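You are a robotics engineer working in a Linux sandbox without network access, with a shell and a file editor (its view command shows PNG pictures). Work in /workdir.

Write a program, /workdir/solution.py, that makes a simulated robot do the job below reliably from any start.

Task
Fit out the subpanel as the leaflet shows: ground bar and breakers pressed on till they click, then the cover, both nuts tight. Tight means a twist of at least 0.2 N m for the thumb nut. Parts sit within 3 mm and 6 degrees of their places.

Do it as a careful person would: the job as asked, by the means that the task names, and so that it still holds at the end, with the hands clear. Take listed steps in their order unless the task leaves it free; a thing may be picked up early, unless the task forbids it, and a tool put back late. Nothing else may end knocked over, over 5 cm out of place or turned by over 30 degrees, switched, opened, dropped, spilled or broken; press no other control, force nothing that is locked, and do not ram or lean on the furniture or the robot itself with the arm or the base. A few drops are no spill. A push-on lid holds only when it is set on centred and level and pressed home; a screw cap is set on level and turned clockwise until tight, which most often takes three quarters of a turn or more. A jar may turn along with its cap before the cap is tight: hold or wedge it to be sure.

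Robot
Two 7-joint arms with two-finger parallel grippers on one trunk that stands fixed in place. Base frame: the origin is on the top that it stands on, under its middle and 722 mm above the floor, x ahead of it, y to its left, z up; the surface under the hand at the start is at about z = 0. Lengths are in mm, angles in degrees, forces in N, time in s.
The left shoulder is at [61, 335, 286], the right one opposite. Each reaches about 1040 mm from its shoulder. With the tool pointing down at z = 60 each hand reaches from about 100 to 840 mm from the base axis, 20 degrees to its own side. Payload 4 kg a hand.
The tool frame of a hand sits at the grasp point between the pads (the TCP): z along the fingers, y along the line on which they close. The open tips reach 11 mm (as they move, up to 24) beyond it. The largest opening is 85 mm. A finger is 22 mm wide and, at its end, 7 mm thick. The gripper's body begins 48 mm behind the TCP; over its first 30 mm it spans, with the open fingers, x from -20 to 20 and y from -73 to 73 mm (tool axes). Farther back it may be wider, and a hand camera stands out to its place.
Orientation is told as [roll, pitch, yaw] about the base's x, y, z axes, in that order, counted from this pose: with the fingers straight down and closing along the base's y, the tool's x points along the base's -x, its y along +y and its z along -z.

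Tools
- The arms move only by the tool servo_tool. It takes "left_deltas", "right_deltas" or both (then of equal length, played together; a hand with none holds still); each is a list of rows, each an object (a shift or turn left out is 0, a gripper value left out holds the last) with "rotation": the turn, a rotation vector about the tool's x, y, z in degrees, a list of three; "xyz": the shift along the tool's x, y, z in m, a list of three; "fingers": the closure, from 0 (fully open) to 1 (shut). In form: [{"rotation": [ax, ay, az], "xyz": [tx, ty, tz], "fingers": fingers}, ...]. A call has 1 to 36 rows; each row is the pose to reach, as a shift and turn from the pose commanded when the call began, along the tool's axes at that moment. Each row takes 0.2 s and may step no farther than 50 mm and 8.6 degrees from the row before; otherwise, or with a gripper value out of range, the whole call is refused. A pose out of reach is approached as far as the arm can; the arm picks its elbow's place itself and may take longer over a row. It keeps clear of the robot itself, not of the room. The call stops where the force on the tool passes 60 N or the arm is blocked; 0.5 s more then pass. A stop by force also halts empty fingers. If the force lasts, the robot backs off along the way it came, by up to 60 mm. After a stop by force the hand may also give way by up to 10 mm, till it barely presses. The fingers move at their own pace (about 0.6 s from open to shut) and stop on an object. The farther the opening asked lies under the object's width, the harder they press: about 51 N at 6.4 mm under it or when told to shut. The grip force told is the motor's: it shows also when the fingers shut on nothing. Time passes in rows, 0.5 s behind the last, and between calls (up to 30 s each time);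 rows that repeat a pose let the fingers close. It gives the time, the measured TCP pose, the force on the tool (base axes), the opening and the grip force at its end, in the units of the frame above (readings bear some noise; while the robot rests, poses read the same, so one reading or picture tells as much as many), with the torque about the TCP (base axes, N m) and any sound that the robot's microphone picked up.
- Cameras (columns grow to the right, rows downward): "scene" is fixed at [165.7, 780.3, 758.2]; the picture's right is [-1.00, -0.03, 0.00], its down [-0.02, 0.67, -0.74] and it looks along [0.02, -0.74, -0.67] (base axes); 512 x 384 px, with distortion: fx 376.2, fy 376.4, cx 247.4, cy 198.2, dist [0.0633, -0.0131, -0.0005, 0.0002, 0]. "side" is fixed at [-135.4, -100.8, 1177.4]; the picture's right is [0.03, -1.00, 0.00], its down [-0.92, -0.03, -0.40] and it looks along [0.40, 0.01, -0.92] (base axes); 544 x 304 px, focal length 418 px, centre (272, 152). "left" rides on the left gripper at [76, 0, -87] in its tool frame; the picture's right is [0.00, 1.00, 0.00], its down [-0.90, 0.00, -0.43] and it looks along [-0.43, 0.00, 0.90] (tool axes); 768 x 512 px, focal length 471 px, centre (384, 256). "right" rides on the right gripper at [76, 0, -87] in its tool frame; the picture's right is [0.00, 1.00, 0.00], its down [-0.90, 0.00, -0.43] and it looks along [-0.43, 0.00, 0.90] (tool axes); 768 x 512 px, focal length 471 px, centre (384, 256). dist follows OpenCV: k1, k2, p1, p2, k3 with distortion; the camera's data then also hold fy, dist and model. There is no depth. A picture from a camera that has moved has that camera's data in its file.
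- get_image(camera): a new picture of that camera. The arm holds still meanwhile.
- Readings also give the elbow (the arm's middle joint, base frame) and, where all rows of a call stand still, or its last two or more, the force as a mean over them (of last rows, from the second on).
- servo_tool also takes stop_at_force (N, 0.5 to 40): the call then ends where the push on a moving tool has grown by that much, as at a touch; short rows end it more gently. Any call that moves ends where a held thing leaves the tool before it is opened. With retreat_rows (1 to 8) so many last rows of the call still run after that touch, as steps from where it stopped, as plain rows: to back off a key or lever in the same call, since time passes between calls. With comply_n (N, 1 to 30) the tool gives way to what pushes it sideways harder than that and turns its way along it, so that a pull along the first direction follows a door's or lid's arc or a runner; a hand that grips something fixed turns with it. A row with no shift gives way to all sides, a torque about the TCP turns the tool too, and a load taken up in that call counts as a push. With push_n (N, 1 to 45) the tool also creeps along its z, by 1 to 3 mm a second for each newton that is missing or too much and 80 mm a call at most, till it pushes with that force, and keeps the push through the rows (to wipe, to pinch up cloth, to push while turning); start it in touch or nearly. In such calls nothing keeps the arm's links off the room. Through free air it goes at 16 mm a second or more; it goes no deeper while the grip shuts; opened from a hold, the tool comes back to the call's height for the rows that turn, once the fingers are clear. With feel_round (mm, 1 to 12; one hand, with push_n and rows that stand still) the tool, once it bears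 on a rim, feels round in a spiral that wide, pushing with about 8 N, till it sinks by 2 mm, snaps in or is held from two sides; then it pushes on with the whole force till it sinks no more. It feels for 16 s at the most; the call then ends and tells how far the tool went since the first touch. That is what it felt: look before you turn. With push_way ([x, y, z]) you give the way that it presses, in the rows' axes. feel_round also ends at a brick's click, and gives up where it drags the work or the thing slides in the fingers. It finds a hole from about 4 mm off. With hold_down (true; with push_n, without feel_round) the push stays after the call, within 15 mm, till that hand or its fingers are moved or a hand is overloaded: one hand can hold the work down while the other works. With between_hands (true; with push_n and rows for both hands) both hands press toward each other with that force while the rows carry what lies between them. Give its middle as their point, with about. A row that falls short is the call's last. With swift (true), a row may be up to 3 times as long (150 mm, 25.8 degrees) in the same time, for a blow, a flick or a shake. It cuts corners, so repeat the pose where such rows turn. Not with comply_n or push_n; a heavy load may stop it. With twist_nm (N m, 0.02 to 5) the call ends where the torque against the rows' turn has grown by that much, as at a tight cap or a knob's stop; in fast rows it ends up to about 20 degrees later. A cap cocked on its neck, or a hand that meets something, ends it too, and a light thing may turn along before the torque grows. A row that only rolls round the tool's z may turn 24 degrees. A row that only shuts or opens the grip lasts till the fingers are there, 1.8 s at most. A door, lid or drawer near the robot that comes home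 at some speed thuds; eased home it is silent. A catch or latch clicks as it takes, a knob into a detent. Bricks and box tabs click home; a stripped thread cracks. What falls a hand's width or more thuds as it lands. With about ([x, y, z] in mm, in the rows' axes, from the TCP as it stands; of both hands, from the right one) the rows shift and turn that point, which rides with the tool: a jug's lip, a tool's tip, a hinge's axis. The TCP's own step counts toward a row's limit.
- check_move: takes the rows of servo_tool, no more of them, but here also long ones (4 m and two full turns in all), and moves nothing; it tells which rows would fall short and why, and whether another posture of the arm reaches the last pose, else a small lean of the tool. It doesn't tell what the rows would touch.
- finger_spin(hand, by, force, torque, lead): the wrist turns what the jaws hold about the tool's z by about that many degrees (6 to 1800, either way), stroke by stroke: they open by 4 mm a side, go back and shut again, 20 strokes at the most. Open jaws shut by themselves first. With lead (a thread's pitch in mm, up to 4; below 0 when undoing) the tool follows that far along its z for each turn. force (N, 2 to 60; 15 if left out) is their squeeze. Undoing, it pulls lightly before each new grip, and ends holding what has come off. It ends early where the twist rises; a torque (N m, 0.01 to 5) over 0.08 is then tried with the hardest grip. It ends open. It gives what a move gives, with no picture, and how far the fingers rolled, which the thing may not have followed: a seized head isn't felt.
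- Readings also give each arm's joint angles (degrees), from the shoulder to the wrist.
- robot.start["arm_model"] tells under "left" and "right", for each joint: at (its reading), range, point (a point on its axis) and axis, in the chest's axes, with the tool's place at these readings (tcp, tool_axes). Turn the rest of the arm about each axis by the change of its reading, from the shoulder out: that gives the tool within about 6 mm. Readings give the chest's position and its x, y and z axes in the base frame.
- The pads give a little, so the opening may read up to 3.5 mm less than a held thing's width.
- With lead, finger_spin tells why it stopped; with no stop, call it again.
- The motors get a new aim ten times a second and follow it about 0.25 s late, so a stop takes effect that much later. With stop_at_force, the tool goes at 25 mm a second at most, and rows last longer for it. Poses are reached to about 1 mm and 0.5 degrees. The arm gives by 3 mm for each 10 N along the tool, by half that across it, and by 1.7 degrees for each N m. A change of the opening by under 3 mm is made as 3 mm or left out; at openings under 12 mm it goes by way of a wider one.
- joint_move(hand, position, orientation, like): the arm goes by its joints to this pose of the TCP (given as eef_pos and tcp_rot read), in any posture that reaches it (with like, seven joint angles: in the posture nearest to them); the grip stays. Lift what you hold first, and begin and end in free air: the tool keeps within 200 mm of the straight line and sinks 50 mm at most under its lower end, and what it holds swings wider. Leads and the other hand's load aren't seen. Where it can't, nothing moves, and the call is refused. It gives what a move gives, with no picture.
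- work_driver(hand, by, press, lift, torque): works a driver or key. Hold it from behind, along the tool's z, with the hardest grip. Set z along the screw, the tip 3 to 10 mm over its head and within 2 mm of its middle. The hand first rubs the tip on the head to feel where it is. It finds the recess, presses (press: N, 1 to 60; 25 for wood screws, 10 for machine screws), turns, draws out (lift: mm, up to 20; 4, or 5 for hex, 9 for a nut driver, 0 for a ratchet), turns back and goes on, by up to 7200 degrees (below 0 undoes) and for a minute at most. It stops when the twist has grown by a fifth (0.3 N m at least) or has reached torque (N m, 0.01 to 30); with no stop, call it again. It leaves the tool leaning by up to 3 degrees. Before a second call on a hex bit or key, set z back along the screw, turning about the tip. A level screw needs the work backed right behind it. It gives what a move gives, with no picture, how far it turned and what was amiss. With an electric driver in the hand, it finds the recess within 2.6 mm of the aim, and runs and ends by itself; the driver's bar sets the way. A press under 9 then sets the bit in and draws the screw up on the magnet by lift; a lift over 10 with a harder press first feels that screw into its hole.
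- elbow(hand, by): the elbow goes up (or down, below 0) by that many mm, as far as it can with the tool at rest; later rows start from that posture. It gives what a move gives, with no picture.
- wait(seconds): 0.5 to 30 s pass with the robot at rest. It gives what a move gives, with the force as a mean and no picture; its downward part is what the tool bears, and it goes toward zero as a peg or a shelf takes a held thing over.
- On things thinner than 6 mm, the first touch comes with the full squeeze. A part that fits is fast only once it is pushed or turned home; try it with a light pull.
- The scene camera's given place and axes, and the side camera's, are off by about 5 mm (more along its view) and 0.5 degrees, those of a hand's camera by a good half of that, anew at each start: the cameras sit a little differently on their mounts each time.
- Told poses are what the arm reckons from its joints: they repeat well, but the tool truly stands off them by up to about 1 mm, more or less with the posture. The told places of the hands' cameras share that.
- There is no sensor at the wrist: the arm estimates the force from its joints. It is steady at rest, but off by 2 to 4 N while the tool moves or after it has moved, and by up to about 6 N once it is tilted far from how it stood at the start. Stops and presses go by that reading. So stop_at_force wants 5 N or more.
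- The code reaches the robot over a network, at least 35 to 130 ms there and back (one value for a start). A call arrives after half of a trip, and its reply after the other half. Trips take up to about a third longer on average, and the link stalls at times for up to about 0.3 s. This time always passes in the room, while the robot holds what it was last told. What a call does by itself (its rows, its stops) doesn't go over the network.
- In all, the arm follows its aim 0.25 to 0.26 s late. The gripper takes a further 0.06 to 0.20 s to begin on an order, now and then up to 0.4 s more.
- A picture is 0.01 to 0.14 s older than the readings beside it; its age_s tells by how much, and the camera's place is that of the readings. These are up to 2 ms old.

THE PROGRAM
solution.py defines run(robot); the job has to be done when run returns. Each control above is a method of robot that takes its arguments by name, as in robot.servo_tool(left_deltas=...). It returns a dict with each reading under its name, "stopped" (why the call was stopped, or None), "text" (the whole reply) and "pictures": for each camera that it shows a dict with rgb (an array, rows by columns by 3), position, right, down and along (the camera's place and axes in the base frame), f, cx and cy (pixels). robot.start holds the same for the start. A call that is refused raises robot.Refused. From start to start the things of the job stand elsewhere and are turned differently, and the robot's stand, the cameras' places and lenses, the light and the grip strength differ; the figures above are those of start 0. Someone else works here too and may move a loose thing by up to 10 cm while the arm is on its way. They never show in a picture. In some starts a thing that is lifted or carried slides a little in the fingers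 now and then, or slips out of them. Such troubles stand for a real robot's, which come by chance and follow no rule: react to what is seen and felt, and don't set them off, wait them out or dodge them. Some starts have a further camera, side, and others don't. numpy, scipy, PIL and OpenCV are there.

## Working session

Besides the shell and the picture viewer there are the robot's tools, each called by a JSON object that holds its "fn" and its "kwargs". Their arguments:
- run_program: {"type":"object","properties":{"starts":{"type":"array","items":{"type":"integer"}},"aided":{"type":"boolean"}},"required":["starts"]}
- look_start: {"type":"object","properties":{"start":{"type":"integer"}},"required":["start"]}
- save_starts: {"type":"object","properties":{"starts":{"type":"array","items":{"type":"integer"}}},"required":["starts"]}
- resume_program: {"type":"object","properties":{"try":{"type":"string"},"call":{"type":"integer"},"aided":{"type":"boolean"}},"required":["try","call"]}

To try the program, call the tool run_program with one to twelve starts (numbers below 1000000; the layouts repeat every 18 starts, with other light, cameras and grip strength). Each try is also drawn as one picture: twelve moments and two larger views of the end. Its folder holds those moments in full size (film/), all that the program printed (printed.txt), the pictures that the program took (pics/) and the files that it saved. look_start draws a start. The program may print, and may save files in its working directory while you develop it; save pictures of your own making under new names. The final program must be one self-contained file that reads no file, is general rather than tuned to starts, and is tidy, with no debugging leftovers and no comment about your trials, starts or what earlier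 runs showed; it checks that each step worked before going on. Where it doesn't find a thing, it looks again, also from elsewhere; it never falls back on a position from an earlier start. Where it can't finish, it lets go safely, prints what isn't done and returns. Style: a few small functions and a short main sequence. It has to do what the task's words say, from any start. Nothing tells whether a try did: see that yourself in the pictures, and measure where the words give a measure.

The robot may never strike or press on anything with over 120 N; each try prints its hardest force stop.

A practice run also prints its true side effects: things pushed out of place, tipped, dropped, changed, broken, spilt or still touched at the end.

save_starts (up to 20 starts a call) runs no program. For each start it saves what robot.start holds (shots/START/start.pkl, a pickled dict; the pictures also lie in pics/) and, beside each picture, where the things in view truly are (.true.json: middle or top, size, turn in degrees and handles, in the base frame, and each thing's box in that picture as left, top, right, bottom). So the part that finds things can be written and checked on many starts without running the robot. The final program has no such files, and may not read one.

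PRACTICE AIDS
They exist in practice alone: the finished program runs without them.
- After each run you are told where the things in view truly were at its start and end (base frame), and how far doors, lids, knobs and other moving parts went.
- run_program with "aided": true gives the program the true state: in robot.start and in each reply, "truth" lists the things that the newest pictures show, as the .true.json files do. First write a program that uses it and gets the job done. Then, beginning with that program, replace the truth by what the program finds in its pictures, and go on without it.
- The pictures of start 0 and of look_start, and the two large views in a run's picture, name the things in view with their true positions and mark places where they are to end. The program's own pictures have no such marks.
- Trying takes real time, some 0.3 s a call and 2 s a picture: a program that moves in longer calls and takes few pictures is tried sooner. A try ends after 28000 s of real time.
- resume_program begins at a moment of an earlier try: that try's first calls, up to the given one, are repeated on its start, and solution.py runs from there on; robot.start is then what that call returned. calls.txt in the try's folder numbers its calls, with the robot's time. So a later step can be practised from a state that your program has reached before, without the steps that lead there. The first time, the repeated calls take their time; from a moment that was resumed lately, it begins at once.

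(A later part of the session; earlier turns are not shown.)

```bash
cd /workdir; cat src/a_geometry.py src/b_parts.py src/c_arm.py
```

```text
"""Fits out the subpanel: ground bar, breakers, cover and thumb nuts, in the leaflet's order.

The hand cameras find the parts by matching their shapes. A part that lies the wrong way up or
out of the fitting hand's reach is first set down anew. Lengths are in mm, angles in degrees.
"""
import re
from collections import Counter
from contextlib import suppress
from copy import copy
from functools import cache
from itertools import combinations, islice, product

import cv2
import numpy as np
from scipy.optimize import least_squares
from scipy.spatial.transform import Rotation

X, Y, Z = np.eye(3)
inv = np.linalg.inv


class Setback(Exception):
    """A step did not work; the text says why."""


class Refusal(Setback):
    """The robot would not make a move."""


class Impasse(Setback):
    """There is no move to make."""


# ---------------------------------------------------------------- geometry

def norm(v):
    return np.linalg.norm(v, axis=-1)


def unit(v):
    return v / norm(v)[..., None]


def turn(axis, degrees):
    """Rotation matrices about a unit axis, for one angle or an array of them."""
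    angle = np.radians(np.asarray(degrees, float))[..., None, None]
    x, y, z = axis
    cross = np.array([[0, -z, y], [z, 0, -x], [-y, x, 0]], float)
    return np.eye(3) + np.sin(angle) * cross + (1 - np.cos(angle)) * (cross @ cross)


def frame(rotation, position=(0, 0, 0)):
    matrix = np.eye(4)
    matrix[:3, :3], matrix[:3, 3] = rotation, position
    return matrix


def pose(x=0, y=0, z=0, yaw=0, pitch=0, roll=0):
    return frame(turn(Z, yaw) @ turn(Y, pitch) @ turn(X, roll), (x, y, z))


def squared(axes):
    """The rotation matrix nearest to these columns."""
    u, _, vt = np.linalg.svd(np.array(axes, float))
    return u @ vt


def screw(step):
    """The frame of a shift and a rotation vector, given as six numbers."""
    return frame(Rotation.from_rotvec(step[3:], degrees=True).as_matrix(), step[:3])


def step_between(start, end):
    """The shift and rotation vector that lead from one frame to another, in the first's axes."""
    move = inv(start) @ end
    return np.r_[move[:3, 3], Rotation.from_matrix(move[:3, :3]).as_rotvec(degrees=True)]


def swung(place, centre, degrees, lead=0):
    """A frame turned clockwise about the upright through a point, as a nut with this lead goes."""
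    return pose(*centre[:2], -lead * degrees / 360, -degrees) @ pose(*-centre[:2]) @ place


def at(place, points):
    return np.asarray(points, float) @ place[:3, :3].T + place[:3, 3]


def prism(polygon, heights, colour, place=np.eye(4)):
    """A convex solid: its lower and upper ring of corners, and its colour."""
    rings = [[(x, y, z) for x, y in polygon] for z in heights]
    return at(place, rings), colour


def block(x, y, z, colour='grey', place=np.eye(4)):
    """A cuboid; each extent is a pair of limits or a half width."""
    (x0, x1), (y0, y1), z = (sorted(e) if np.ndim(e) else (-e, e) for e in (x, y, z))
    return prism([(x0, y0), (x1, y0), (x1, y1), (x0, y1)], z, colour, place)


def peg(x, y, radius, z, colour='grey', place=np.eye(4), sides=8):
    angles = np.arange(sides) * 2 * np.pi / sides
    return prism(np.c_[x + radius * np.cos(angles), y + radius * np.sin(angles)], z, colour, place)


def rod(start, end, radius):
    along = unit(np.subtract(end, start, dtype=float))
    across = unit(np.cross(along, np.eye(3)[np.abs(along).argmin()]))
    place = frame(np.c_[across, np.cross(along, across), along], start)
    return peg(0, 0, radius, (0, norm(np.subtract(end, start))), place=place)


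def placed(solids, place):
    return [(at(place, rings), colour) for rings, colour in solids]


class Body:
    """A union of convex solids that tells distances and where rays meet it."""

    def __init__(self, solids):
        self.solids = solids
        normals, offsets = [], []
        for (low, high), _ in solids:
            up = unit(high[0] - low[0])
            faces = np.vstack([unit(np.cross(np.roll(low, -1, 0) - low, up)), up, -up])
            normals.append(faces)
            offsets.append((faces * np.vstack([low, high[0], low[0]])).sum(1))
        self.first = np.cumsum([0] + [len(faces) for faces in normals[:-1]])
        self.normals, self.offsets = np.vstack(normals), np.concatenate(offsets)

    def distance(self, points):
        """A lower bound of each point's distance; below zero inside."""
        outside = self.normals @ points.reshape(-1, 3).T - self.offsets[:, None]
        nearest = np.min([part.max(0) for part in np.split(outside, self.first[1:])], 0)
        return nearest.reshape(points.shape[:-1])

    def cast(self, origin, rays):
        """For each ray the depth at which it meets the body (or inf), and the solid it meets."""
        slope = rays @ self.normals.T + 1e-9
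        depth = (self.offsets - self.normals @ origin) / slope
        enter = np.maximum.reduceat(np.where(slope < 0, depth, -np.inf), self.first, 1)
        leave = np.minimum.reduceat(np.where(slope > 0, depth, np.inf), self.first, 1)
        enter = np.where((enter < leave) & (enter > 0), enter, np.inf)
        return enter.min(1), enter.argmin(1)


def edge_points(rings):
    """Points spread along a solid's edges, and the edges' directions there."""
    low, high = rings
    starts, ends = np.vstack([low, high, low]), np.vstack([np.roll(low, -1, 0), np.roll(high, -1, 0), high])
    lengths = norm(ends - starts)
    counts = np.where(lengths > 1.2, np.ceil(lengths / (1 + lengths ** .5 / 2.5)), 0).astype(int)
    points = [np.linspace(start, end, count + 2)[1:-1] for start, end, count in zip(starts, ends, counts)]
    return np.vstack(points), np.repeat(unit(ends - starts), counts, 0)


def skin_points(solids, spacing):
    """Points on the faces of cuboids, their corners included."""
    points = []
    for (low, high), _ in solids:
        edges = np.array([low[1], low[3], high[0]]) - low[0]
        grid = np.array(list(product(*(np.linspace(0, 1, int(n / spacing) + 2) for n in norm(edges)))))
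        points.append(low[0] + grid[(grid % 1 == 0).any(1)] @ edges)
    return np.vstack(points)


# ---------------------------------------------------------------- the things of the job

PITCH = 25.4
SLOT_COLOURS = {0: 'green', 2: 'red', 3: 'red', 5: 'red', 4: 'blue', 6: 'blue', 7: 'blue'}
STUD_X, THREAD = 129.2, 1


def breaker(colour):
    half, toggle = (24.9, 19.5) if colour == 'green' else (12.2, 6.7)
    return [block(half, 36, (0, 48), 'dark'), block(half, 21, (48, 62), 'dark'),
            block(toggle, (-11.5, -.5), (62, 74), colour),
            block(half - 1.3, (4.9, 19.3), (62, 62.2), colour)]


def slot_span(slot):
    return (slot - 4) * PITCH, (slot - (2 if SLOT_COLOURS[slot] == 'green' else 3)) * PITCH


def cover():
    plate = [block(145, y, (0, 2)) for y in ((-3.5, 85), (-85, -48.8))]
    plate += [block((side * 102.5, side * 145), 85, (0, 2)) for side in (-1, 1)]
    squares = [block(np.add(slot_span(slot), (1, -1)), (27.4, 45.5), (2, 2.06), colour)
               for slot, colour in SLOT_COLOURS.items()]
    holes = [peg(side * STUD_X, 0, 4, (2, 2.03), 'hole') for side in (-1, 1)]
    return plate + squares + holes + [block(102, (25.6, 78), (2, 2.03), 'paper'),
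                                      block(29.6, (6, 17.6), (2, 23.6), 'dark')]


def box():
    solids = [block(142.5, 82.5, (0, 2.5)), block(107.8, (-68.3, 16.3), (2.5, 15), 'black')]
    solids += [block(107.8, y, (15, 24.2), 'black') for y in ((-68.8, -64), (11.9, 16.7))]
    for side, (z, colour) in product((-1, 1), (((0, 65.6), 'grey'), ((65.6, 65.7), 'rim'))):
        solids += [block(145, (side * 82.5, side * 85), z, colour),
                   block((side * 142.5, side * 145), 85, z, colour)]
    for side in (-1, 1):
        solids += [block((side * 119.3, side * 142.5), 14, (64, 66), 'rim'),
                   peg(side * STUD_X, 0, 3, (66, 82), 'rim')]
    return solids


def box_hull():
    """What the fingers have to keep off inside the box; the walls are thickened outward."""
    solids = [block(145, 85, (0, 2.5)), block(108, (-69, 17), (0, 24)), block(92, (-17, -3), (0, 29.5))]
    for side in (-1, 1):
        solids += [block(154, (side * 82.5, side * 94), (0, 66)), block((side * 142.5, side * 154), 94, (0, 66)),
                   block((side * 119, side * 145), 14, (0, 66)), block(3, 3, (66, 82), place=pose(side * STUD_X))]
    return solids


CLOSED_BOX = [block(145, 85, (0, 66))] + [block(3, 3, (66, 82), place=pose(side * STUD_X)) for side in (-1, 1)]


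def bar():
    solids = [block(60.4, 8, (0, 12), 'green'), block(60.4, 6, (12, 32), 'steel')]
    for x in np.linspace(-50.3, 50.3, 8):
        solids += [block(*arms, (32.6, 32.8), 'hole', pose(x)) for arms in ((2.4, .42), (.42, 2.4))]
        solids.append(peg(x, 19.9, 2.3, (-6.05, 6.05), 'hole', pose(roll=90)))
    return solids


def nut():
    return [peg(0, 0, 13.35, (6, 18), 'dark', sides=16), peg(0, 0, 8.4, (0, 6), 'brass', sides=12),
            peg(0, 0, 3.4, (18, 18.03), 'hole', sides=12), peg(0, 0, 2.9, (-.03, 0), 'hole')]


LEAFLET_BOARD = pose(y=-96, z=6, roll=60)
LEAFLET = [block(225, (-12, 305), (-110, 6), 'paper', LEAFLET_BOARD)]

# ---------------------------------------------------------------- the robot's body

FULL_OPEN = 85
DOWN = pose(pitch=180)                      # the tool at roll, pitch and yaw 0
CAMERA = frame(np.c_[Y, (-.9027, 0, -.4303), (-.4303, 0, .9027)], (76, 0, -87))
REST_POSTURE = np.array([0, -25, 0, 75, 0, 110, 0.])
JOINT_MARGINS = np.array([8, 5, 8, 2, 8, 4, 8])
LEAST_BENDS = np.array([-180, -180, -180, 20, -180, 12, -180])      # elbow and wrist never stretch
MAST = [peg(0, 0, 54, (0, 80)), block((-108, 78), 34, (70, 128)),
        rod((0, 0, 100), (-260, 0, 1200), 26)]
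PALM = [block(20, 73, (-93, -48)), block(38, 38, (-170, -78)), block((-56, -32), 16, (-122, -80)),
        block((62, 102), 15, (-116, -81)), block((30, 84), 46, (-162, -116))]


def tip_reach(width):
    """How far the fingertips reach beyond the TCP at this opening."""
    return np.sqrt(57.5 ** 2 - (width / 2 - 5.7) ** 2) - 33


def fingers(width):
    tip = tip_reach(width)
    pieces = [(11, 7, 38, 0), (11, 14, 38, 8), (14, 24, 44, 36), (16, 32, tip + 50, 43)]
    return [block(half, (side * width / 2, side * (width / 2 + thick)), (tip - back, tip - front))
            for half, thick, back, front in pieces for side in (-1, 1)]


def zyz_angles(rotation, flip):
    first = np.arctan2(rotation[:, 1, 2] * flip, rotation[:, 0, 2] * flip)
    second = np.arccos(np.clip(rotation[:, 2, 2], -1, 1)) * flip
    third = np.arctan2(rotation[:, 2, 1] * flip, -rotation[:, 2, 0] * flip)
    return np.degrees(np.c_[first, second, third])


class Arm:
    """Kinematics of one arm, from the model that the robot tells."""

    def __init__(self, model, chest):
        points = np.array(model['point'] + [model['tcp']], float) + chest
        axes = unit(np.array(model['axis'], float))
        tool = squared(np.transpose(model['tool_axes']))
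        for j, reading in enumerate(model['at']):
            undo = turn(axes[j], -reading)
            points[j + 1:] = (points[j + 1:] - points[j]) @ undo.T + points[j]
            axes[j + 1:] = axes[j + 1:] @ undo.T
            tool = undo @ tool
        self.points, self.axes, self.tool = points, axes, tool
        low, high = np.transpose(model['range'])
        self.low, self.high = np.maximum(low + JOINT_MARGINS, LEAST_BENDS), high - JOINT_MARGINS
        self.shoulder = np.r_[points[0, :2], points[1, 2]]
        self.foot = rod(self.shoulder * [1, 1, 0], self.shoulder, 56)
        self.upper, self.fore, self.hand = np.diff(points[[1, 3, 5, 7], 2])

    def forward(self, angles):
        """Joint points with the TCP last, tool rotations and joint axes, for rows of angles."""
        rotation = np.tile(np.eye(3), (len(angles), 1, 1))
        points, axes = [np.tile(self.points[0], (len(angles), 1))], []
        for j in range(7):
            axes.append(rotation @ self.axes[j])
            rotation = rotation @ turn(self.axes[j], angles[:, j])
            points.append(points[-1] + rotation @ (self.points[j + 1] - self.points[j]))
        return np.stack(points, 1), rotation @ self.tool, np.stack(axes, 1)

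    def tool_pose(self, angles):
        points, rotation, _ = self.forward(angles[None])
        return frame(rotation[0], points[0, 7])

    def follow(self, angles, target):
        """Moves rows of angles to the target by small steps; also tells which get there well."""
        for _ in range(5):
            points, rotation, axes = self.forward(angles)
            twist = target[:3, :3] @ rotation.swapaxes(1, 2)
            twist = (twist - twist.swapaxes(1, 2))[:, [2, 0, 1], [1, 2, 0]] / 2
            error = np.c_[target[:3, 3] - points[:, 7], 300 * twist]
            rates = np.concatenate([np.cross(axes, points[:, 7:] - points[:, :7]), 300 * axes], 2)
            gain = np.linalg.solve(rates.swapaxes(1, 2) @ rates + 100 * np.eye(6), error[..., None])
            angles = angles + np.degrees(rates @ gain)[..., 0]
        return angles, (norm(error) < 1) & (self.leeway(angles) > 0)

    def leeway(self, angles):
        """Degrees left before a joint comes to the end of its useful range."""
        return np.minimum(angles - self.low, self.high - angles).min(1)

    def postures(self, target):
        """Joint angles that reach the target, with the elbow swung out by various amounts."""
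        line = target[:3, 3] - self.hand * target[:3, 2] - self.shoulder
        span, line = norm(line), unit(line)
        bend = (span ** 2 - self.upper ** 2 - self.fore ** 2) / (2 * self.upper * self.fore)
        if not -.83 < bend < .95:
            return np.zeros((0, 7))
        bend = np.degrees(np.arccos(bend))
        ahead = (span ** 2 + self.upper ** 2 - self.fore ** 2) / (2 * span)
        up = turn(line, [.1, 20, -20, 45, -45]) @ unit(Z - line * line[2])
        z = unit(ahead * line + np.sqrt(self.upper ** 2 - ahead ** 2) * up)
        y = unit(np.cross(up, line))
        shoulder = np.stack([np.cross(y, z), y, z], 2)
        wrist = (shoulder @ turn(Y, bend)).swapaxes(1, 2) @ target[:3, :3] @ self.tool.T
        angles = np.vstack([np.c_[zyz_angles(shoulder, f), [bend] * len(up), zyz_angles(wrist, g)]
                            for f, g in product((1, -1), repeat=2)])
        angles *= np.sign(self.axes[:, 1] + self.axes[:, 2])
        usable = (np.abs(angles[:, [0, 2]]) < [150, 110]).all(1) & (angles[:, 5] > 0)
        angles, good = self.follow(angles[usable], target)
        return angles[good]

    def links(self, angles):
        """The arm as solids, without its hand."""
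        points = self.forward(angles[None])[0][0]
        foot, elbow, wrist, tcp = self.shoulder * [1, 1, 0], points[3], points[5], points[7]
        joints = [(foot, self.shoulder), (self.shoulder, elbow), (elbow, wrist)]
        return [rod(a, b + 50 * unit(b - a), 62) for a, b in joints] + [
            rod(wrist + 50 * unit(wrist - tcp), (wrist + tcp) / 2, 54)]


class Space:
    """Tells how freely an arm moves among obstacles, with its fingers and what they hold."""

    def __init__(self, arm, obstacles, width, load=()):
        self.arm, self.obstacles = arm, Body(obstacles + [arm.foot])
        self.others = Body(obstacles)
        near, far = skin_points(fingers(width), 14), skin_points(PALM + list(load), 28)
        self.skin = np.vstack([near, far])
        self.padding = np.r_[[2.] * len(near), [8.] * len(far)]

    def hand_room(self, tools):
        """The hand's clearance at each of these tool poses."""
        skins = np.array([at(tool, self.skin) for tool in tools])
        return np.minimum(self.obstacles.distance(skins) - self.padding, skins[..., 2] - self.padding).min(1)

    def arm_room(self, angles):
        """The links' clearance, from the obstacles and from the hand, at each row of angles."""
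        points, rotation, _ = self.arm.forward(angles)
        shoulder, elbow, wrist, tcp = (points[:, [j]] for j in (1, 3, 5, 7))
        share = np.linspace(0, 1, 9)[:, None]
        upper = shoulder + share[2:] * (elbow - shoulder)
        lower = np.concatenate([elbow + share * (wrist - elbow), wrist + share[:4] * (tcp - wrist)], 1)
        skin = tcp + self.skin[::7] @ rotation.swapaxes(1, 2)
        return np.min([self.others.distance(upper).min(1) - 65,
                       np.minimum(self.obstacles.distance(lower), lower[..., 2]).min(1) - 55,
                       norm(skin[:, None] - upper[:, :, None]).min((1, 2)) - 75], 0)

    def room(self, angles):
        points, rotations, _ = self.arm.forward(angles)
        tools = [frame(rotation, tcp) for rotation, tcp in zip(rotations, points[:, 7])]
        return np.minimum(self.hand_room(tools), self.arm_room(angles))

    def passable(self, start, end):
        """Whether the joints can run straight from posture to posture, with less room only near the ends."""
        angles = np.linspace(start, end, int(np.abs(end - start).max() / 2.5) + 3)
        first, last = (room - 1 + np.abs(angles - stop).max(1)
                       for room, stop in zip(self.room(angles[[0, -1]]), (start, end)))
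        needed = np.minimum(np.minimum(first, last), 25)
        return all((self.room(angles[rows]) >= needed[rows]).all()
                   for rows in (slice(len(angles) // 2 % 7, None, 7), slice(None)))

    def route(self, start, end, detour=0):
        """Stops that lead clear of everything from one posture to another, or None."""
        if not detour and self.passable(start, end):
            return [start, end]
        dice = np.random.default_rng(detour)
        trees = [[start]], [[end]]
        for attempt in range(400):
            grown, other, spread = trees[attempt % 2], trees[1 - attempt % 2], min(attempt / 120, 1)
            path = grown[dice.integers(len(grown)) * (dice.random() < .7 * spread)]
            joints = np.where(dice.random(7) < spread, dice.random(7) < .5, [0, 1, 1, 1, 0, 0, 0])
            share = dice.uniform(.5, 1) * min(1, .08 + 2 * spread + .2 * detour)
            stop = path[-1] + (REST_POSTURE - path[-1]) * joints * share + dice.normal(0, 15 * spread, 7)
            stop = stop.clip(self.arm.low, self.arm.high)
            if self.room(stop[None])[0] > 25 and self.passable(path[-1], stop):
                grown.append(path + [stop])
                for rest in sorted(other, key=lambda rest: np.abs(rest[-1] - stop).max())[:2]:
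                    if self.passable(stop, rest[-1]):
                        stops = (grown[-1] + rest[::-1])[::-1 if attempt % 2 else 1]
                        return stops if detour else self.tightened(stops)
        return None

    def tightened(self, stops):
        """The same way, each stop drawn toward the middle between its neighbours as far as there is room."""
        for i in [*range(1, len(stops) - 1)] * 2:
            for share in (1, .6, .3):
                stop = stops[i] + share * ((stops[i - 1] + stops[i + 1]) / 2 - stops[i])
                if (self.room(stop[None])[0] > 25 and self.passable(stops[i - 1], stop)
                        and self.passable(stop, stops[i + 1])):
                    stops[i] = stop
                    break
        return stops
```

```bash
cd /workdir; cat src/d_vision.py src/e_kinds.py
```

```text
# ---------------------------------------------------------------- seeing

# Log brightness against the bench nearby, log red/green and log green/blue.
SHADES = {'wood': (0, .16, .29), 'dark': (-.8, .02, .05), 'grey': (0, .01, .05),
          'red': (-.4, .85, .14), 'green': (-.35, -.57, .48), 'blue': (-.25, -.35, -.41),
          'paper': (.35, .06, .12), 'steel': (.3, .01, .05), 'hole': (-1.4, .05, .08),
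          'black': (-1.1, .02, .05), 'rim': (.25, .01, .05), 'brass': (-.25, .24, .84)}
WOOD, BLACK, DARK, GREY, RED, GREEN, BLUE = range(7)
# How well a pixel with each label suits a surface of each colour.
SUITS = {'wood': (1, .3, .3, .4, .4, .4, .4), 'dark': (0, 1, 1, .4, .3, .3, .3),
         'black': (0, 1, .6, .2, .6, .6, .6), 'grey': (0, .2, .8, 1, 0, 0, 0),
         'paper': (0, .5, .6, 1, .3, .3, .3), 'steel': (.8, .5, .7, 1, 0, 0, 0),
         'red': (0, 0, 0, .3, 1, 0, 0), 'green': (0, 0, 0, .3, 0, 1, 0), 'blue': (0, 0, 0, .3, 0, 0, 1),
         'brass': (1, .3, .4, .2, .6, 1, 0)}
CELL = 8


def shades_of(rgb):
    """The picture in the terms of SHADES, levelled on the wood in it."""
    log = np.log(cv2.GaussianBlur(rgb.astype(np.float32), (0, 0), .7) + 12)
    shades = np.dstack([log.mean(2), -np.diff(log)])
    coarse = cv2.resize(shades, None, fx=1 / CELL, fy=1 / CELL, interpolation=cv2.INTER_AREA)
    wood = (norm(coarse[..., 1:] - SHADES['wood'][1:]) < .11) & (coarse[..., 0] > 4.2)
    typical = np.median(coarse[wood], 0) if wood.mean() > .03 else np.add(SHADES['wood'], (4.85, 0, 0))
    excess, share = (cv2.GaussianBlur(layer.astype(np.float32), (0, 0), 7)
                     for layer in (wood * (coarse[..., 0] - typical[0]), wood))
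    shades[..., 0] -= cv2.resize(excess / (share + .03), rgb.shape[1::-1])
    return (shades - typical + SHADES['wood']).astype(np.float32)


def labels_of(shades):
    bright, redness, warmth = cv2.split(shades)
    woody = redness + warmth > .29
    return np.select([redness - .5 * warmth > .38, warmth - 1.5 * redness > .6, redness + warmth < -.3,
                      bright < -.85, bright < np.where(woody, -.7, -.4), woody],
                     [RED, GREEN, BLUE, BLACK, DARK, WOOD], GREY).astype(np.uint8)


def tones_of(shades):
    """Shades on a linear scale, on which a blurred edge stays in its place."""
    tones = shades * np.float32(2)
    tones[..., 0] = 1
    return tones * np.exp(shades[..., :1])


class Model(Body):
    """A body with what it takes to match it in pictures."""

    def __init__(self, solids):
        super().__init__(solids)
        self.colours = np.array([colour for _, colour in solids] + ['wood'])
        self.tones = tones_of(np.array([SHADES[colour] for colour in self.colours]))
        self.corners = np.vstack([rings.reshape(-1, 3) for rings, _ in solids])
        self.low, self.high = self.corners.min(0), self.corners.max(0)
        self.middle = (self.low + self.high) / 2
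        edges = []
        for rings, _ in solids:
            points, directions = edge_points(rings)
            radius = min(2, .14 * np.ptp(rings, (0, 1)).min()) * (len(rings[0]) == 4)
            edges.append((points, directions, radius * np.sign(points - rings.mean((0, 1))) * (directions == 0)))
        self.points, self.directions, self.bevels = map(np.vstack, zip(*edges))

    def contour(self, eye):
        """The edge points as they are seen from the eye, drawn in where the edges are rounded."""
        normals = unit(np.cross(self.directions, self.points - eye) + 1e-9)
        height = (normals * self.bevels).sum(1)
        inset = np.sign(height) * np.maximum(np.abs(height) - np.abs(self.bevels).max(1), 0)
        return self.points - inset[:, None] * normals

    def seen(self, view, place, pixels):
        """The depth and the solid at these pixels; the solid is -1 beside the model."""
        camera = inv(place) @ view.place
        depth, solid = self.cast(camera[:3, 3], view.rays(pixels) @ camera[:3, :3].T)
        return depth, np.where(np.isfinite(depth), solid, -1)


class View:
    """A picture of a hand camera, and how deep it is clear of the solids in the way."""

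    def __init__(self, picture, hand, in_the_way):
        self.hand = hand
        self.told = frame(squared(np.c_[picture['right'], picture['down'], picture['along']]),
                          picture['position'])
        self.focal, self.centre = picture['f'], np.array([picture['cx'], picture['cy']]) - .5
        shades = shades_of(picture['rgb'])
        self.tones, self.labels = tones_of(shades), labels_of(shades)
        self.size = np.array(self.labels.shape[::-1])
        self.clear = np.full(self.size[::-1] // CELL, 1e4, np.float32)
        self.clear = self.behind(in_the_way).clear

    @property
    def place(self):
        return self.told @ self.hand.mount

    def rays(self, pixels):
        return np.c_[(pixels - self.centre) / self.focal, np.ones(len(pixels))]

    def project(self, points, mount=np.eye(4)):
        local = at(inv(self.place @ mount), points)
        return local[:, :2] / np.maximum(local[:, 2:], 1) * self.focal + self.centre, local[:, 2]

    def at_height(self, pixels, height):
        rays, origin = self.rays(pixels) @ self.place[:3, :3].T, self.place[:3, 3]
        return origin + rays * (height - origin[2]) / np.minimum(rays[:, 2:], -1e-3)

    def behind(self, solids):
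        """The same view with more solids in the way."""
        if not solids:
            return self
        cells = np.indices(self.clear.shape)[::-1].reshape(2, -1).T
        rays = self.rays((cells + .5) * CELL) @ self.place[:3, :3].T
        depth = Body(solids).cast(self.place[:3, 3], rays)[0].reshape(self.clear.shape)
        view = copy(self)
        view.clear = np.minimum(self.clear, cv2.erode(depth.astype(np.float32), np.ones((3, 3))))
        return view

    def shows(self, pixels, depth):
        column, row = np.moveaxis(np.clip(pixels, 0, self.size - 1).astype(int) // CELL, -1, 0)
        inside = ((pixels > 3) & (pixels < self.size - 4)).all(-1)
        return inside & (depth > 20) & (self.clear[row, column] > depth - 12)

    def sample(self, layer, pixels):
        column, row = np.moveaxis(np.clip(pixels + .5, 0, self.size - 1).astype(int), -1, 0)
        return layer[row, column]

    def label_at(self, pixels):
        return self.sample(self.labels, pixels)

    def blobs(self, labels, least, most):
        """Middles of the patches with these labels whose area on the bench lies between the limits."""
        mask = cv2.morphologyEx(np.isin(self.labels, labels).astype(np.uint8), cv2.MORPH_CLOSE, np.ones((7, 7)))
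        mask = cv2.morphologyEx(mask, cv2.MORPH_OPEN, np.ones((3, 3)))
        _, _, stats, middles = cv2.connectedComponentsWithStats(mask)
        depth = self.project(self.at_height(middles[1:], 10))[1]
        area = stats[1:, cv2.CC_STAT_AREA] * (depth / self.focal) ** 2
        return middles[1:][(area > least) & (area < most) & (depth < 1100) & self.shows(middles[1:], depth - 50)]


def overlap(view, model, place, play=0):
    """How well the model's colours suit the picture, and the place, shifted by up to `play` cells."""
    corners, depth = view.project(at(place, model.corners))
    low, high = corners.min(0), corners.max(0)
    cell = np.sqrt(np.prod(high - low)) / 22
    if depth.min() < 30 or not 0.5 < cell < 60:
        return 0, place
    grid = np.stack(np.meshgrid(*map(np.arange, low - 1.5 * cell, high + 2 * cell, [cell] * 2)), 2)
    hit, solid = model.seen(view, place, grid.reshape(-1, 2))
    near = cv2.dilate((solid >= 0).reshape(grid.shape[:2]).astype(np.uint8), np.ones((4, 4))).ravel() > 0
    shifts = np.array(list(product(range(-play, play + 1), repeat=2))) * cell
    pixels = grid.reshape(-1, 2)[near] + shifts[:, None]
    shown = view.shows(pixels, np.minimum(hit[near], depth.mean()))
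    labels, colours = view.label_at(pixels), model.colours[solid[near]]
    scores = []
    for colour in set(colours) & set(SUITS):
        chosen = colours == colour
        suited = np.array(SUITS[colour])[labels[:, chosen]]
        scores.append(np.where(shown[:, chosen], suited, .6).mean(1))
    scores = np.mean(scores, 0)
    middle = at(place, [model.middle])
    shift = view.at_height(view.project(middle)[0] + shifts[scores.argmax()], middle[0, 2]) - middle
    return scores.max(), pose(*shift[0]) @ place


def bare(view, model, place):
    """Whether the picture shows the bench where the model's solid colours should be."""
    corners = view.project(at(place, model.corners))[0]
    pixels = np.array(list(product(*np.linspace(corners.min(0), corners.max(0), 30).T)))
    depth, solid = model.seen(view, place, pixels)
    inside = (solid >= 0) & (model.colours[solid] != 'steel')
    wood = view.shows(pixels, depth) & (view.label_at(pixels) == WOOD)
    return wood[inside].sum() > .45 * inside.sum()


def outline(view, model, place):
    """Edge points that cleanly part two colours here: point, pixel, normal, contrast, share in sight."""
    pixels, depth = view.project(at(place, model.points))
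    along = view.project(at(place, model.points + model.directions))[0] - pixels
    normals = unit(along[:, ::-1] * [-1, 1] + 1e-9)
    index = np.flatnonzero((model.seen(view, place, pixels)[0] > depth - 1)
                           & (norm(along) * depth > .3 * view.focal))
    solids = np.array([model.seen(view, place, (pixels + side * normals)[index])[1] for side in (-.4, .4, -1.6, 1.6)])
    tones = model.tones[solids]
    contrast, wider = tones[1] - tones[0], tones[3] - tones[2]
    clean = norm(wider - contrast) < .5 * norm(contrast)
    contrast[np.isin(model.colours[solids[:2]], ('steel', 'wood')).all(0)] = 0      # a mirror: any contrast
    chosen = clean & view.shows(pixels[index], depth[index])
    points = model.contour(at(inv(place), view.place[:3, 3]))[index[chosen]]
    share = chosen.sum() / max(clean.sum(), 1)
    return points, view.project(at(place, points))[0], normals[index[chosen]], contrast[chosen], share


def find_edges(view, model, place, reach):
    """Follows the outline's normals to the picture's edges: model points, pixels, normals, count sought."""
    points, pixels, normals, contrast, _ = outline(view, model, place)
    if not len(points):
        return points, pixels, normals, 0
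    offsets = np.arange(-reach - 2, reach + 2.1, .5)
    lines = (pixels[:, None] + offsets[:, None] * normals[:, None]).astype(np.float32)
    profile = cv2.remap(view.tones, lines, None, cv2.INTER_LINEAR, borderMode=cv2.BORDER_REPLICATE)
    rise, offsets = profile[:, 4:] - profile[:, :-4], offsets[3:-3]
    rise = np.where(contrast.any(1)[:, None], (rise * unit(contrast + 1e-9)[:, None]).sum(2), norm(rise))
    before, here, after = rise[:, :-2], rise[:, 1:-1], rise[:, 2:]
    peaks = here * (here >= np.maximum(before, after))
    best = np.arange(len(points)), (peaks * np.exp(-.5 * (offsets / reach) ** 2)).argmax(1)
    found = offsets[best[1]] + .25 * ((before - after) / np.minimum(before - 2 * here + after, -1e-6))[best]
    good = peaks[best] > .03 + .08 * norm(contrast)
    return points[good], (pixels + found[:, None] * normals)[good], normals[good], len(points)


def fit(views, model, place, spread, pivot=None, reaches=(6, 4, 2), mount_spread=0):
    """Moves the model onto the pictures' edges; `spread` is the doubt in each of the pivot's six ways.

    Returns its place, the share of its outline that was met and a correction of the camera's mount.
    """
    pivot = pose(*at(place, model.middle)) if pivot is None else pivot
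    scale = np.r_[spread, np.broadcast_to(mount_spread, 6)].astype(float)
    free = np.flatnonzero(scale)

    def frames(values):
        step = np.zeros(12)
        step[free] = values * scale[free]
        return pivot @ screw(step[:6]) @ inv(pivot) @ place, screw(step[6:])

    def misses(values):
        moved, mount = frames(values)
        return np.concatenate([((view.project(at(moved, points), mount)[0] - pixels) * normals).sum(1)
                               for view, (points, pixels, normals, _) in zip(views, edges)])

    def costs(values, soft):
        scaled = misses(values) / soft
        return np.r_[soft * np.sign(scaled) * np.sqrt(np.log1p(scaled ** 2)), values]

    values = np.zeros(len(free))
    for reach in reaches:
        moved, mount = frames(values)
        edges = [find_edges(view, model, view.place @ inv(view.place @ mount) @ moved, reach) for view in views]
        values = least_squares(costs, values, args=[reach / 3], max_nfev=8).x
    near = .9 + .4 * views[0].focal / norm(views[0].place[:3, 3] - pivot[:3, 3])
    met = (np.abs(misses(values)) < near).sum() / (sum(edge[3] for edge in edges) + 10)
    return frames(values)[0], met, frames(values)[1]


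# ---------------------------------------------------------------- seeing a thing that lies askew, on any background

EYES = Rotation.random(150, 0).apply(Z)


@cache
def aspects(model):
    """As seen from each of the EYES: edge points, their directions, face points and how labels suit these."""
    dice, found = np.random.default_rng(0), []
    for eye in model.middle + 400 * EYES:
        edges = dice.choice(np.flatnonzero(model.cast(eye, model.points - eye)[0] > .998), 90)
        rays = dice.uniform(model.low, model.high, (1500, 3)) - eye
        depth, solid = model.cast(eye, rays)
        colours = np.where(np.isfinite(depth), model.colours[solid], '')
        counts = Counter(colours)
        odds = np.array([counts[colour] ** -.5 * (colour in SUITS) for colour in colours])
        faces = dice.choice(len(rays), 60, p=odds / odds.sum())
        found.append((model.points[edges], model.directions[edges], eye + (rays * depth[:, None])[faces],
                      [SUITS[colour] for colour in colours[faces]]))
    return list(map(np.array, zip(*found)))


def grain(view, blur):
    """The strength and the doubled direction of the edges round each pixel, as a complex number."""
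    light = view.tones[..., :1]
    shades = cv2.GaussianBlur(np.dstack([np.log(light), view.tones[..., 1:] / light / 4]), (0, 0), .8)
    down, right = np.gradient(shades, axis=(0, 1))
    squares = (right + 1j * down) ** 2
    field = squares.sum(2) / (np.abs(squares).sum(2) + .03 ** 2)
    return cv2.GaussianBlur(np.dstack([field.real, field.imag]), (0, 0), blur) @ [1, 1j] * np.hypot(1, blur / 1.6)


def likeness(view, model, places, blur):
    """For each place, how well the picture has edges on the model's edges and its colours on its faces."""
    def pixels(points):
        local = points @ cameras[:, :3, :3].swapaxes(1, 2) + cameras[:, None, :3, 3]
        return local[..., :2] / local[..., 2:] * view.focal + view.centre

    cameras, field = inv(view.place) @ places, grain(view, blur)
    nearest = ((inv(cameras)[:, :3, 3] - model.middle) @ EYES.T).argmax(1)
    edges, directions, faces, suits = (part[nearest] for part in aspects(model))
    along = unit(pixels(edges + directions) - pixels(edges) + 1e-9) @ [1, 1j]
    support = -(view.sample(field, pixels(edges)) * along.conj() ** 2).real
    suited = np.take_along_axis(suits, view.label_at(pixels(faces))[..., None], 2)
    clutter = np.abs(view.sample(field, pixels(faces)))
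    return (support.clip(None, .7).mean(1) / .7 - clutter.mean(1) / 2) * suited.mean((1, 2))


def crossings(views, labels, areas):
    """Points at which the rays to patches with these labels meet, in any two views."""
    rays = [(view.place[:3, 3], view.place[:3, :3] @ ray)
            for view in views for ray in view.rays(view.blobs(labels, *areas))]
    for (first, way), (second, other) in combinations(rays, 2):
        if norm(second - first) > 50:
            lengths = np.linalg.lstsq(np.c_[way, -other], second - first, None)[0]
            ends = np.array([first + lengths[0] * way, second + lengths[1] * other])
            if norm(ends[0] - ends[1]) < 10 and -20 < ends[0, 2] < 140:
                yield ends.mean(0)

# ---------------------------------------------------------------- finding and gripping each sort of thing

ALL_ROUND = np.arange(-165, 181, 15)


class Grasp:
    """A way to hold a thing: the tool's pose in the thing's frame, and the width between the pads."""

    def __init__(self, tool, width, lean=0):
        self.tool, self.width, self.lean = tool, width, lean

    def suits(self, place):
        """Whether it comes from above, with the pads side by side, at a thing in this place."""
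        _, closing, way = place[2, :3] @ self.tool[:3, :3]
        return way < -.47 and abs(closing) < .6


def grasp_pair(tip, closing, way, width, lean):
    """The two grasps, half a turn apart, that bring the fingertips to this point from this way."""
    return [Grasp(frame(np.c_[sign * np.cross(closing, way), sign * closing, way], tip - tip_reach(width) * way),
                  width, abs(lean)) for sign in (1, -1)]


def grasps(solids, centre, room, closing, width, leans=ALL_ROUND):
    """Grasps through a centre, as deep as the palm and the room for the fingertips around it allow."""
    corners = np.vstack([rings.reshape(-1, 3) for rings, _ in solids]) - centre
    body, pads, found = Body(solids), skin_points(fingers(width + 6)[:2], 4), []
    for lean in leans:
        way = turn(closing, lean) @ (Y if closing[2] else -Z)
        ahead = np.abs(way) > .1
        spare = np.subtract(room, 11 * np.abs(np.cross(closing, way)))[ahead] / np.abs(way[ahead])
        depth = min(*spare, 52 + (corners @ way).min(), 12)
        found += grasp_pair(centre + depth * way, closing, way, width, lean)
    return [grasp for grasp in found if body.distance(at(grasp.tool, pads)).min() > 0]


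class Kind:
    """A sort of thing: its shape, the ways it rests, and the patch of colour that gives it away."""

    def __init__(self, name, solids, rests, labels, areas, anchor, hull=None, yaws=24,
                 spread=(8, 8, 0, 0, 0, 10)):
        self.name, self.model, self.hull = name, Model(solids), hull or solids[:3]
        self.labels, self.areas, self.anchor, self.spread = labels, areas, anchor, spread
        self.yaws = np.arange(yaws) * 360 / yaws
        self.skin = skin_points(self.hull, 30)
        self.rests = [self.raised(pose(pitch=pitch, roll=roll) @ pose(*-self.model.middle), 0)
                      for pitch, roll in rests]
        self.fitting, self.carrying = [], []        # grasps that also serve at the seat, and others
        self.awkward = []                           # grasps for cramped places only
        self.pressing = []                          # ways to set the shut fingers on it

    def raised(self, place, height):
        """The place shifted so that the thing's lowest point is at this height."""
        return pose(z=height - at(place, self.model.corners)[:, 2].min()) @ place

    def match(self, view, guess):
        """A guess refined in the view, and how well it matches there, from 0 to 1."""
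        place, met, _ = fit([view], self.model, guess, self.spread, reaches=(10, 5, 2))
        return place, met * overlap(view, self.model, place)[0]

    def find_at(self, view, pixel):
        """The place that best explains a patch of this kind's colour, and how well."""
        guesses = []
        for rest, yaw in product(self.rests, self.yaws):
            place = pose(yaw=yaw) @ rest
            anchor = at(place, self.anchor)
            place = pose(*view.at_height(pixel[None], anchor[2])[0] - anchor) @ place
            guesses.append(overlap(view, self.model, place, play=2))
        guesses.sort(key=lambda guess: -guess[0])
        guesses = [overlap(view, self.model, place, play=3) for _, place in guesses[:5]]
        matches = [self.match(view, place) for score, place in guesses if score > .68]
        return max(matches, key=lambda match: match[1], default=(None, 0))

    def find_askew(self, views, point):
        """The place, any way up, that best explains a patch of this kind's colour at the point, and how well."""
        dice, centre = np.random.default_rng(0), pose(*self.model.middle)
        places = np.array([pose(*point, yaw) @ frame(rest[:3, :3]) @ pose(*np.negative(self.anchor))
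                           for rest, yaw in product(self.rests, range(0, 360, 6))])
        for size in (5, 3.5, 2.5, 1.8, 1.2, .8, .5, .3):
            steps = dice.normal(0, size, (4000, 6)) * dice.random((4000, 1)) * [1.5, 1.5, 1.5, 4, 4, 4]
            pivots = pose(*self.anchor) if size > 2 else centre
            places = places[np.arange(4000) % len(places)] @ pivots @ [screw(step) for step in steps] @ inv(pivots)
            scores = np.mean([likeness(view, self.model, places, .8 + size) for view in views], 0)
            places = places[np.argsort(-scores)[:int(20 + 60 * size)]]
        return places[0], scores.max()


def breaker_kind(name, colour, label):
    solids = breaker(colour)
    kind = Kind(name, solids, [(0, 0), (90, 0), (-90, 0), (0, 90), (0, -90)], [label], (40, 2200), (0, -6.5, 68))
    half = kind.model.high[0]
    kind.fitting = grasps(solids, (0, 0, 56), (99, 99, 7), Y, 42, (0, 8, -8))
    kind.pressing = [grasp for lean in (0, 8, -8) for grasp in grasp_pair((0, 14, 62), X, turn(Y, lean) @ -Z, 0, lean)]
    for closing, width in ((Y, 72), (X, 2 * half)):
        kind.carrying += grasps(solids, (0, 0, 26), (half - 3, 33, 23), closing, width)
        kind.awkward += grasps(solids, (0, 0, 26), (half - 3, 33, 23), closing, width, ALL_ROUND + 7.5)
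    for shoulder in (-35, 35):
        kind.carrying += grasps(solids, (0, shoulder, 24), (half - 3, 11, 99), Z, 48)
    return kind


def bar_kind():
    solids = bar()
    kind = Kind('ground bar', solids, [(0, 0), (90, 0), (-90, 0), (0, 96), (0, -96), (0, 180)],
                [GREEN], (100, 4500), (0, 0, 6), solids[:2])
    kind.fitting = grasps(kind.hull, (0, 0, 27), (57, 99, 4), Y, 12, (0, 8, -8))
    kind.pressing = grasp_pair((0, 0, 32), X, -Z, 0, 0)
    for height, room, closing, width in ((22, (57, 99, 7), Y, 12), (16, (57, 5, 99), Z, 32)):
        kind.carrying += grasps(kind.hull, (0, 0, height), room, closing, width)
        kind.awkward += grasps(kind.hull, (0, 0, height), room, closing, width, ALL_ROUND + 7.5)
    return kind


def nut_kind():
    kind = Kind('thumb nut', nut(), [(0, 0), (0, 90), (120, 90), (240, 90), (0, 180)], [BLACK, DARK],
                (280, 1400), (0, 0, 10), [block(13, 13, (0, 18))], 12)
    for spin, lean in product(turn(Z, range(0, 180, 30)), [5, -5, 10, -10, *ALL_ROUND]):
        way = turn(Y, lean) @ -Z
        room = np.array([10.5, 0, 3.5 if way[2] > 0 else 5.5 if abs(lean) < 15 else 9])
        tip = 12 * Z + np.sign(way.round(3)) * (room - 11 * np.abs(np.cross(Y, way)))
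        (kind.fitting if abs(lean) < 15 else kind.carrying).extend(
            grasp_pair(spin @ tip, spin @ Y, spin @ way, 26, lean))
    return kind


def cover_kind():
    solids = cover()
    kind = Kind('cover', solids, [(0, 0)], [GREEN, RED, BLUE], (1500, 6000), (0, 36.5, -10),
                [block(145, 85, (0, 2)), solids[-1]], 72, (8, 8, 8, 4, 4, 4))
    kind.fitting = grasps(solids[-1:], (0, 11.8, 15), (99, 99, 7.5), Y, 12, (0, 15, -15))
    for closing, width in ((Y, 12), (X, 59)):
        kind.carrying += grasps(solids[-1:], (0, 11.8, 15), (99, 99, 10), closing, width, range(-50, 51, 10))
    return kind


BREAKERS = {'green': breaker_kind('40 A breaker', 'green', GREEN),
            'red': breaker_kind('20 A breaker', 'red', RED),
            'blue': breaker_kind('15 A breaker', 'blue', BLUE)}
BAR, NUT, COVER = bar_kind(), nut_kind(), cover_kind()
BOX = Kind('box', box(), [(0, 0)], [BLACK], (7000, 35000), (0, -26, 15), box_hull(), 60)


def find_leaflet(views, box_place):
    """The leaflet's place behind the box: where its board hides the bench and its surround does not."""
    xs, ys = np.linspace(-195, 195, 7), np.linspace(15, 280, 6)
    board = at(LEAFLET_BOARD, [(x, y, 0) for x, y in product(xs, ys)])
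    surround = np.vstack([at(LEAFLET_BOARD, [(x, y, 0) for x, y in product((-250, -225, 225, 250), ys[:4])]),
                          list(product(xs, (-110, -130), [0]))])
    points, woody = np.vstack([board, surround]), np.arange(len(board) + len(surround)) >= len(board)
    best, dice = np.array([0, 370, 0.]), np.random.default_rng(0)
    for scale in (1, .4, .15, .06):
        tries = best + dice.normal(0, scale * np.array([150, 80, 10]), (1200, 3))
        places = [box_place @ pose(x, y, 0, yaw) for x, y, yaw in tries]
        spread, votes = np.vstack([at(place, points) for place in places]), 0
        for view in views:
            pixels, depth = view.project(spread)
            agrees = (view.label_at(pixels) == WOOD) == np.tile(woody, len(tries))
            votes = votes + np.where(agrees, 1, -2) * view.shows(pixels, depth)
        winner = votes.reshape(len(tries), -1).sum(1).argmax()
        best = tries[winner]
    return places[winner]


def find_top(views):
    """Corners of an area that is surely bench: the hull of the largest patch that all views show as wood."""
    grid = np.stack(np.meshgrid(np.arange(-300, 1200, 6), np.arange(-1000, 1000, 6), [0.]), 3)[:, :, 0]
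    wood, other = False, False
    for view in views:
        pixels, depth = view.project(grid.reshape(-1, 3))
        shown, woody = view.shows(pixels, depth) & (depth < 900), view.label_at(pixels) == WOOD
        wood, other = wood | shown & woody, other | shown & ~woody
    mask = cv2.erode((wood & ~other).reshape(grid.shape[:2]).astype(np.uint8), np.ones((3, 3)))
    _, patches, stats, _ = cv2.connectedComponentsWithStats(mask)
    largest = patches == 1 + stats[1:, cv2.CC_STAT_AREA].argmax()
    return cv2.convexHull(np.float32(grid[largest][:, :2]))[:, 0]
```

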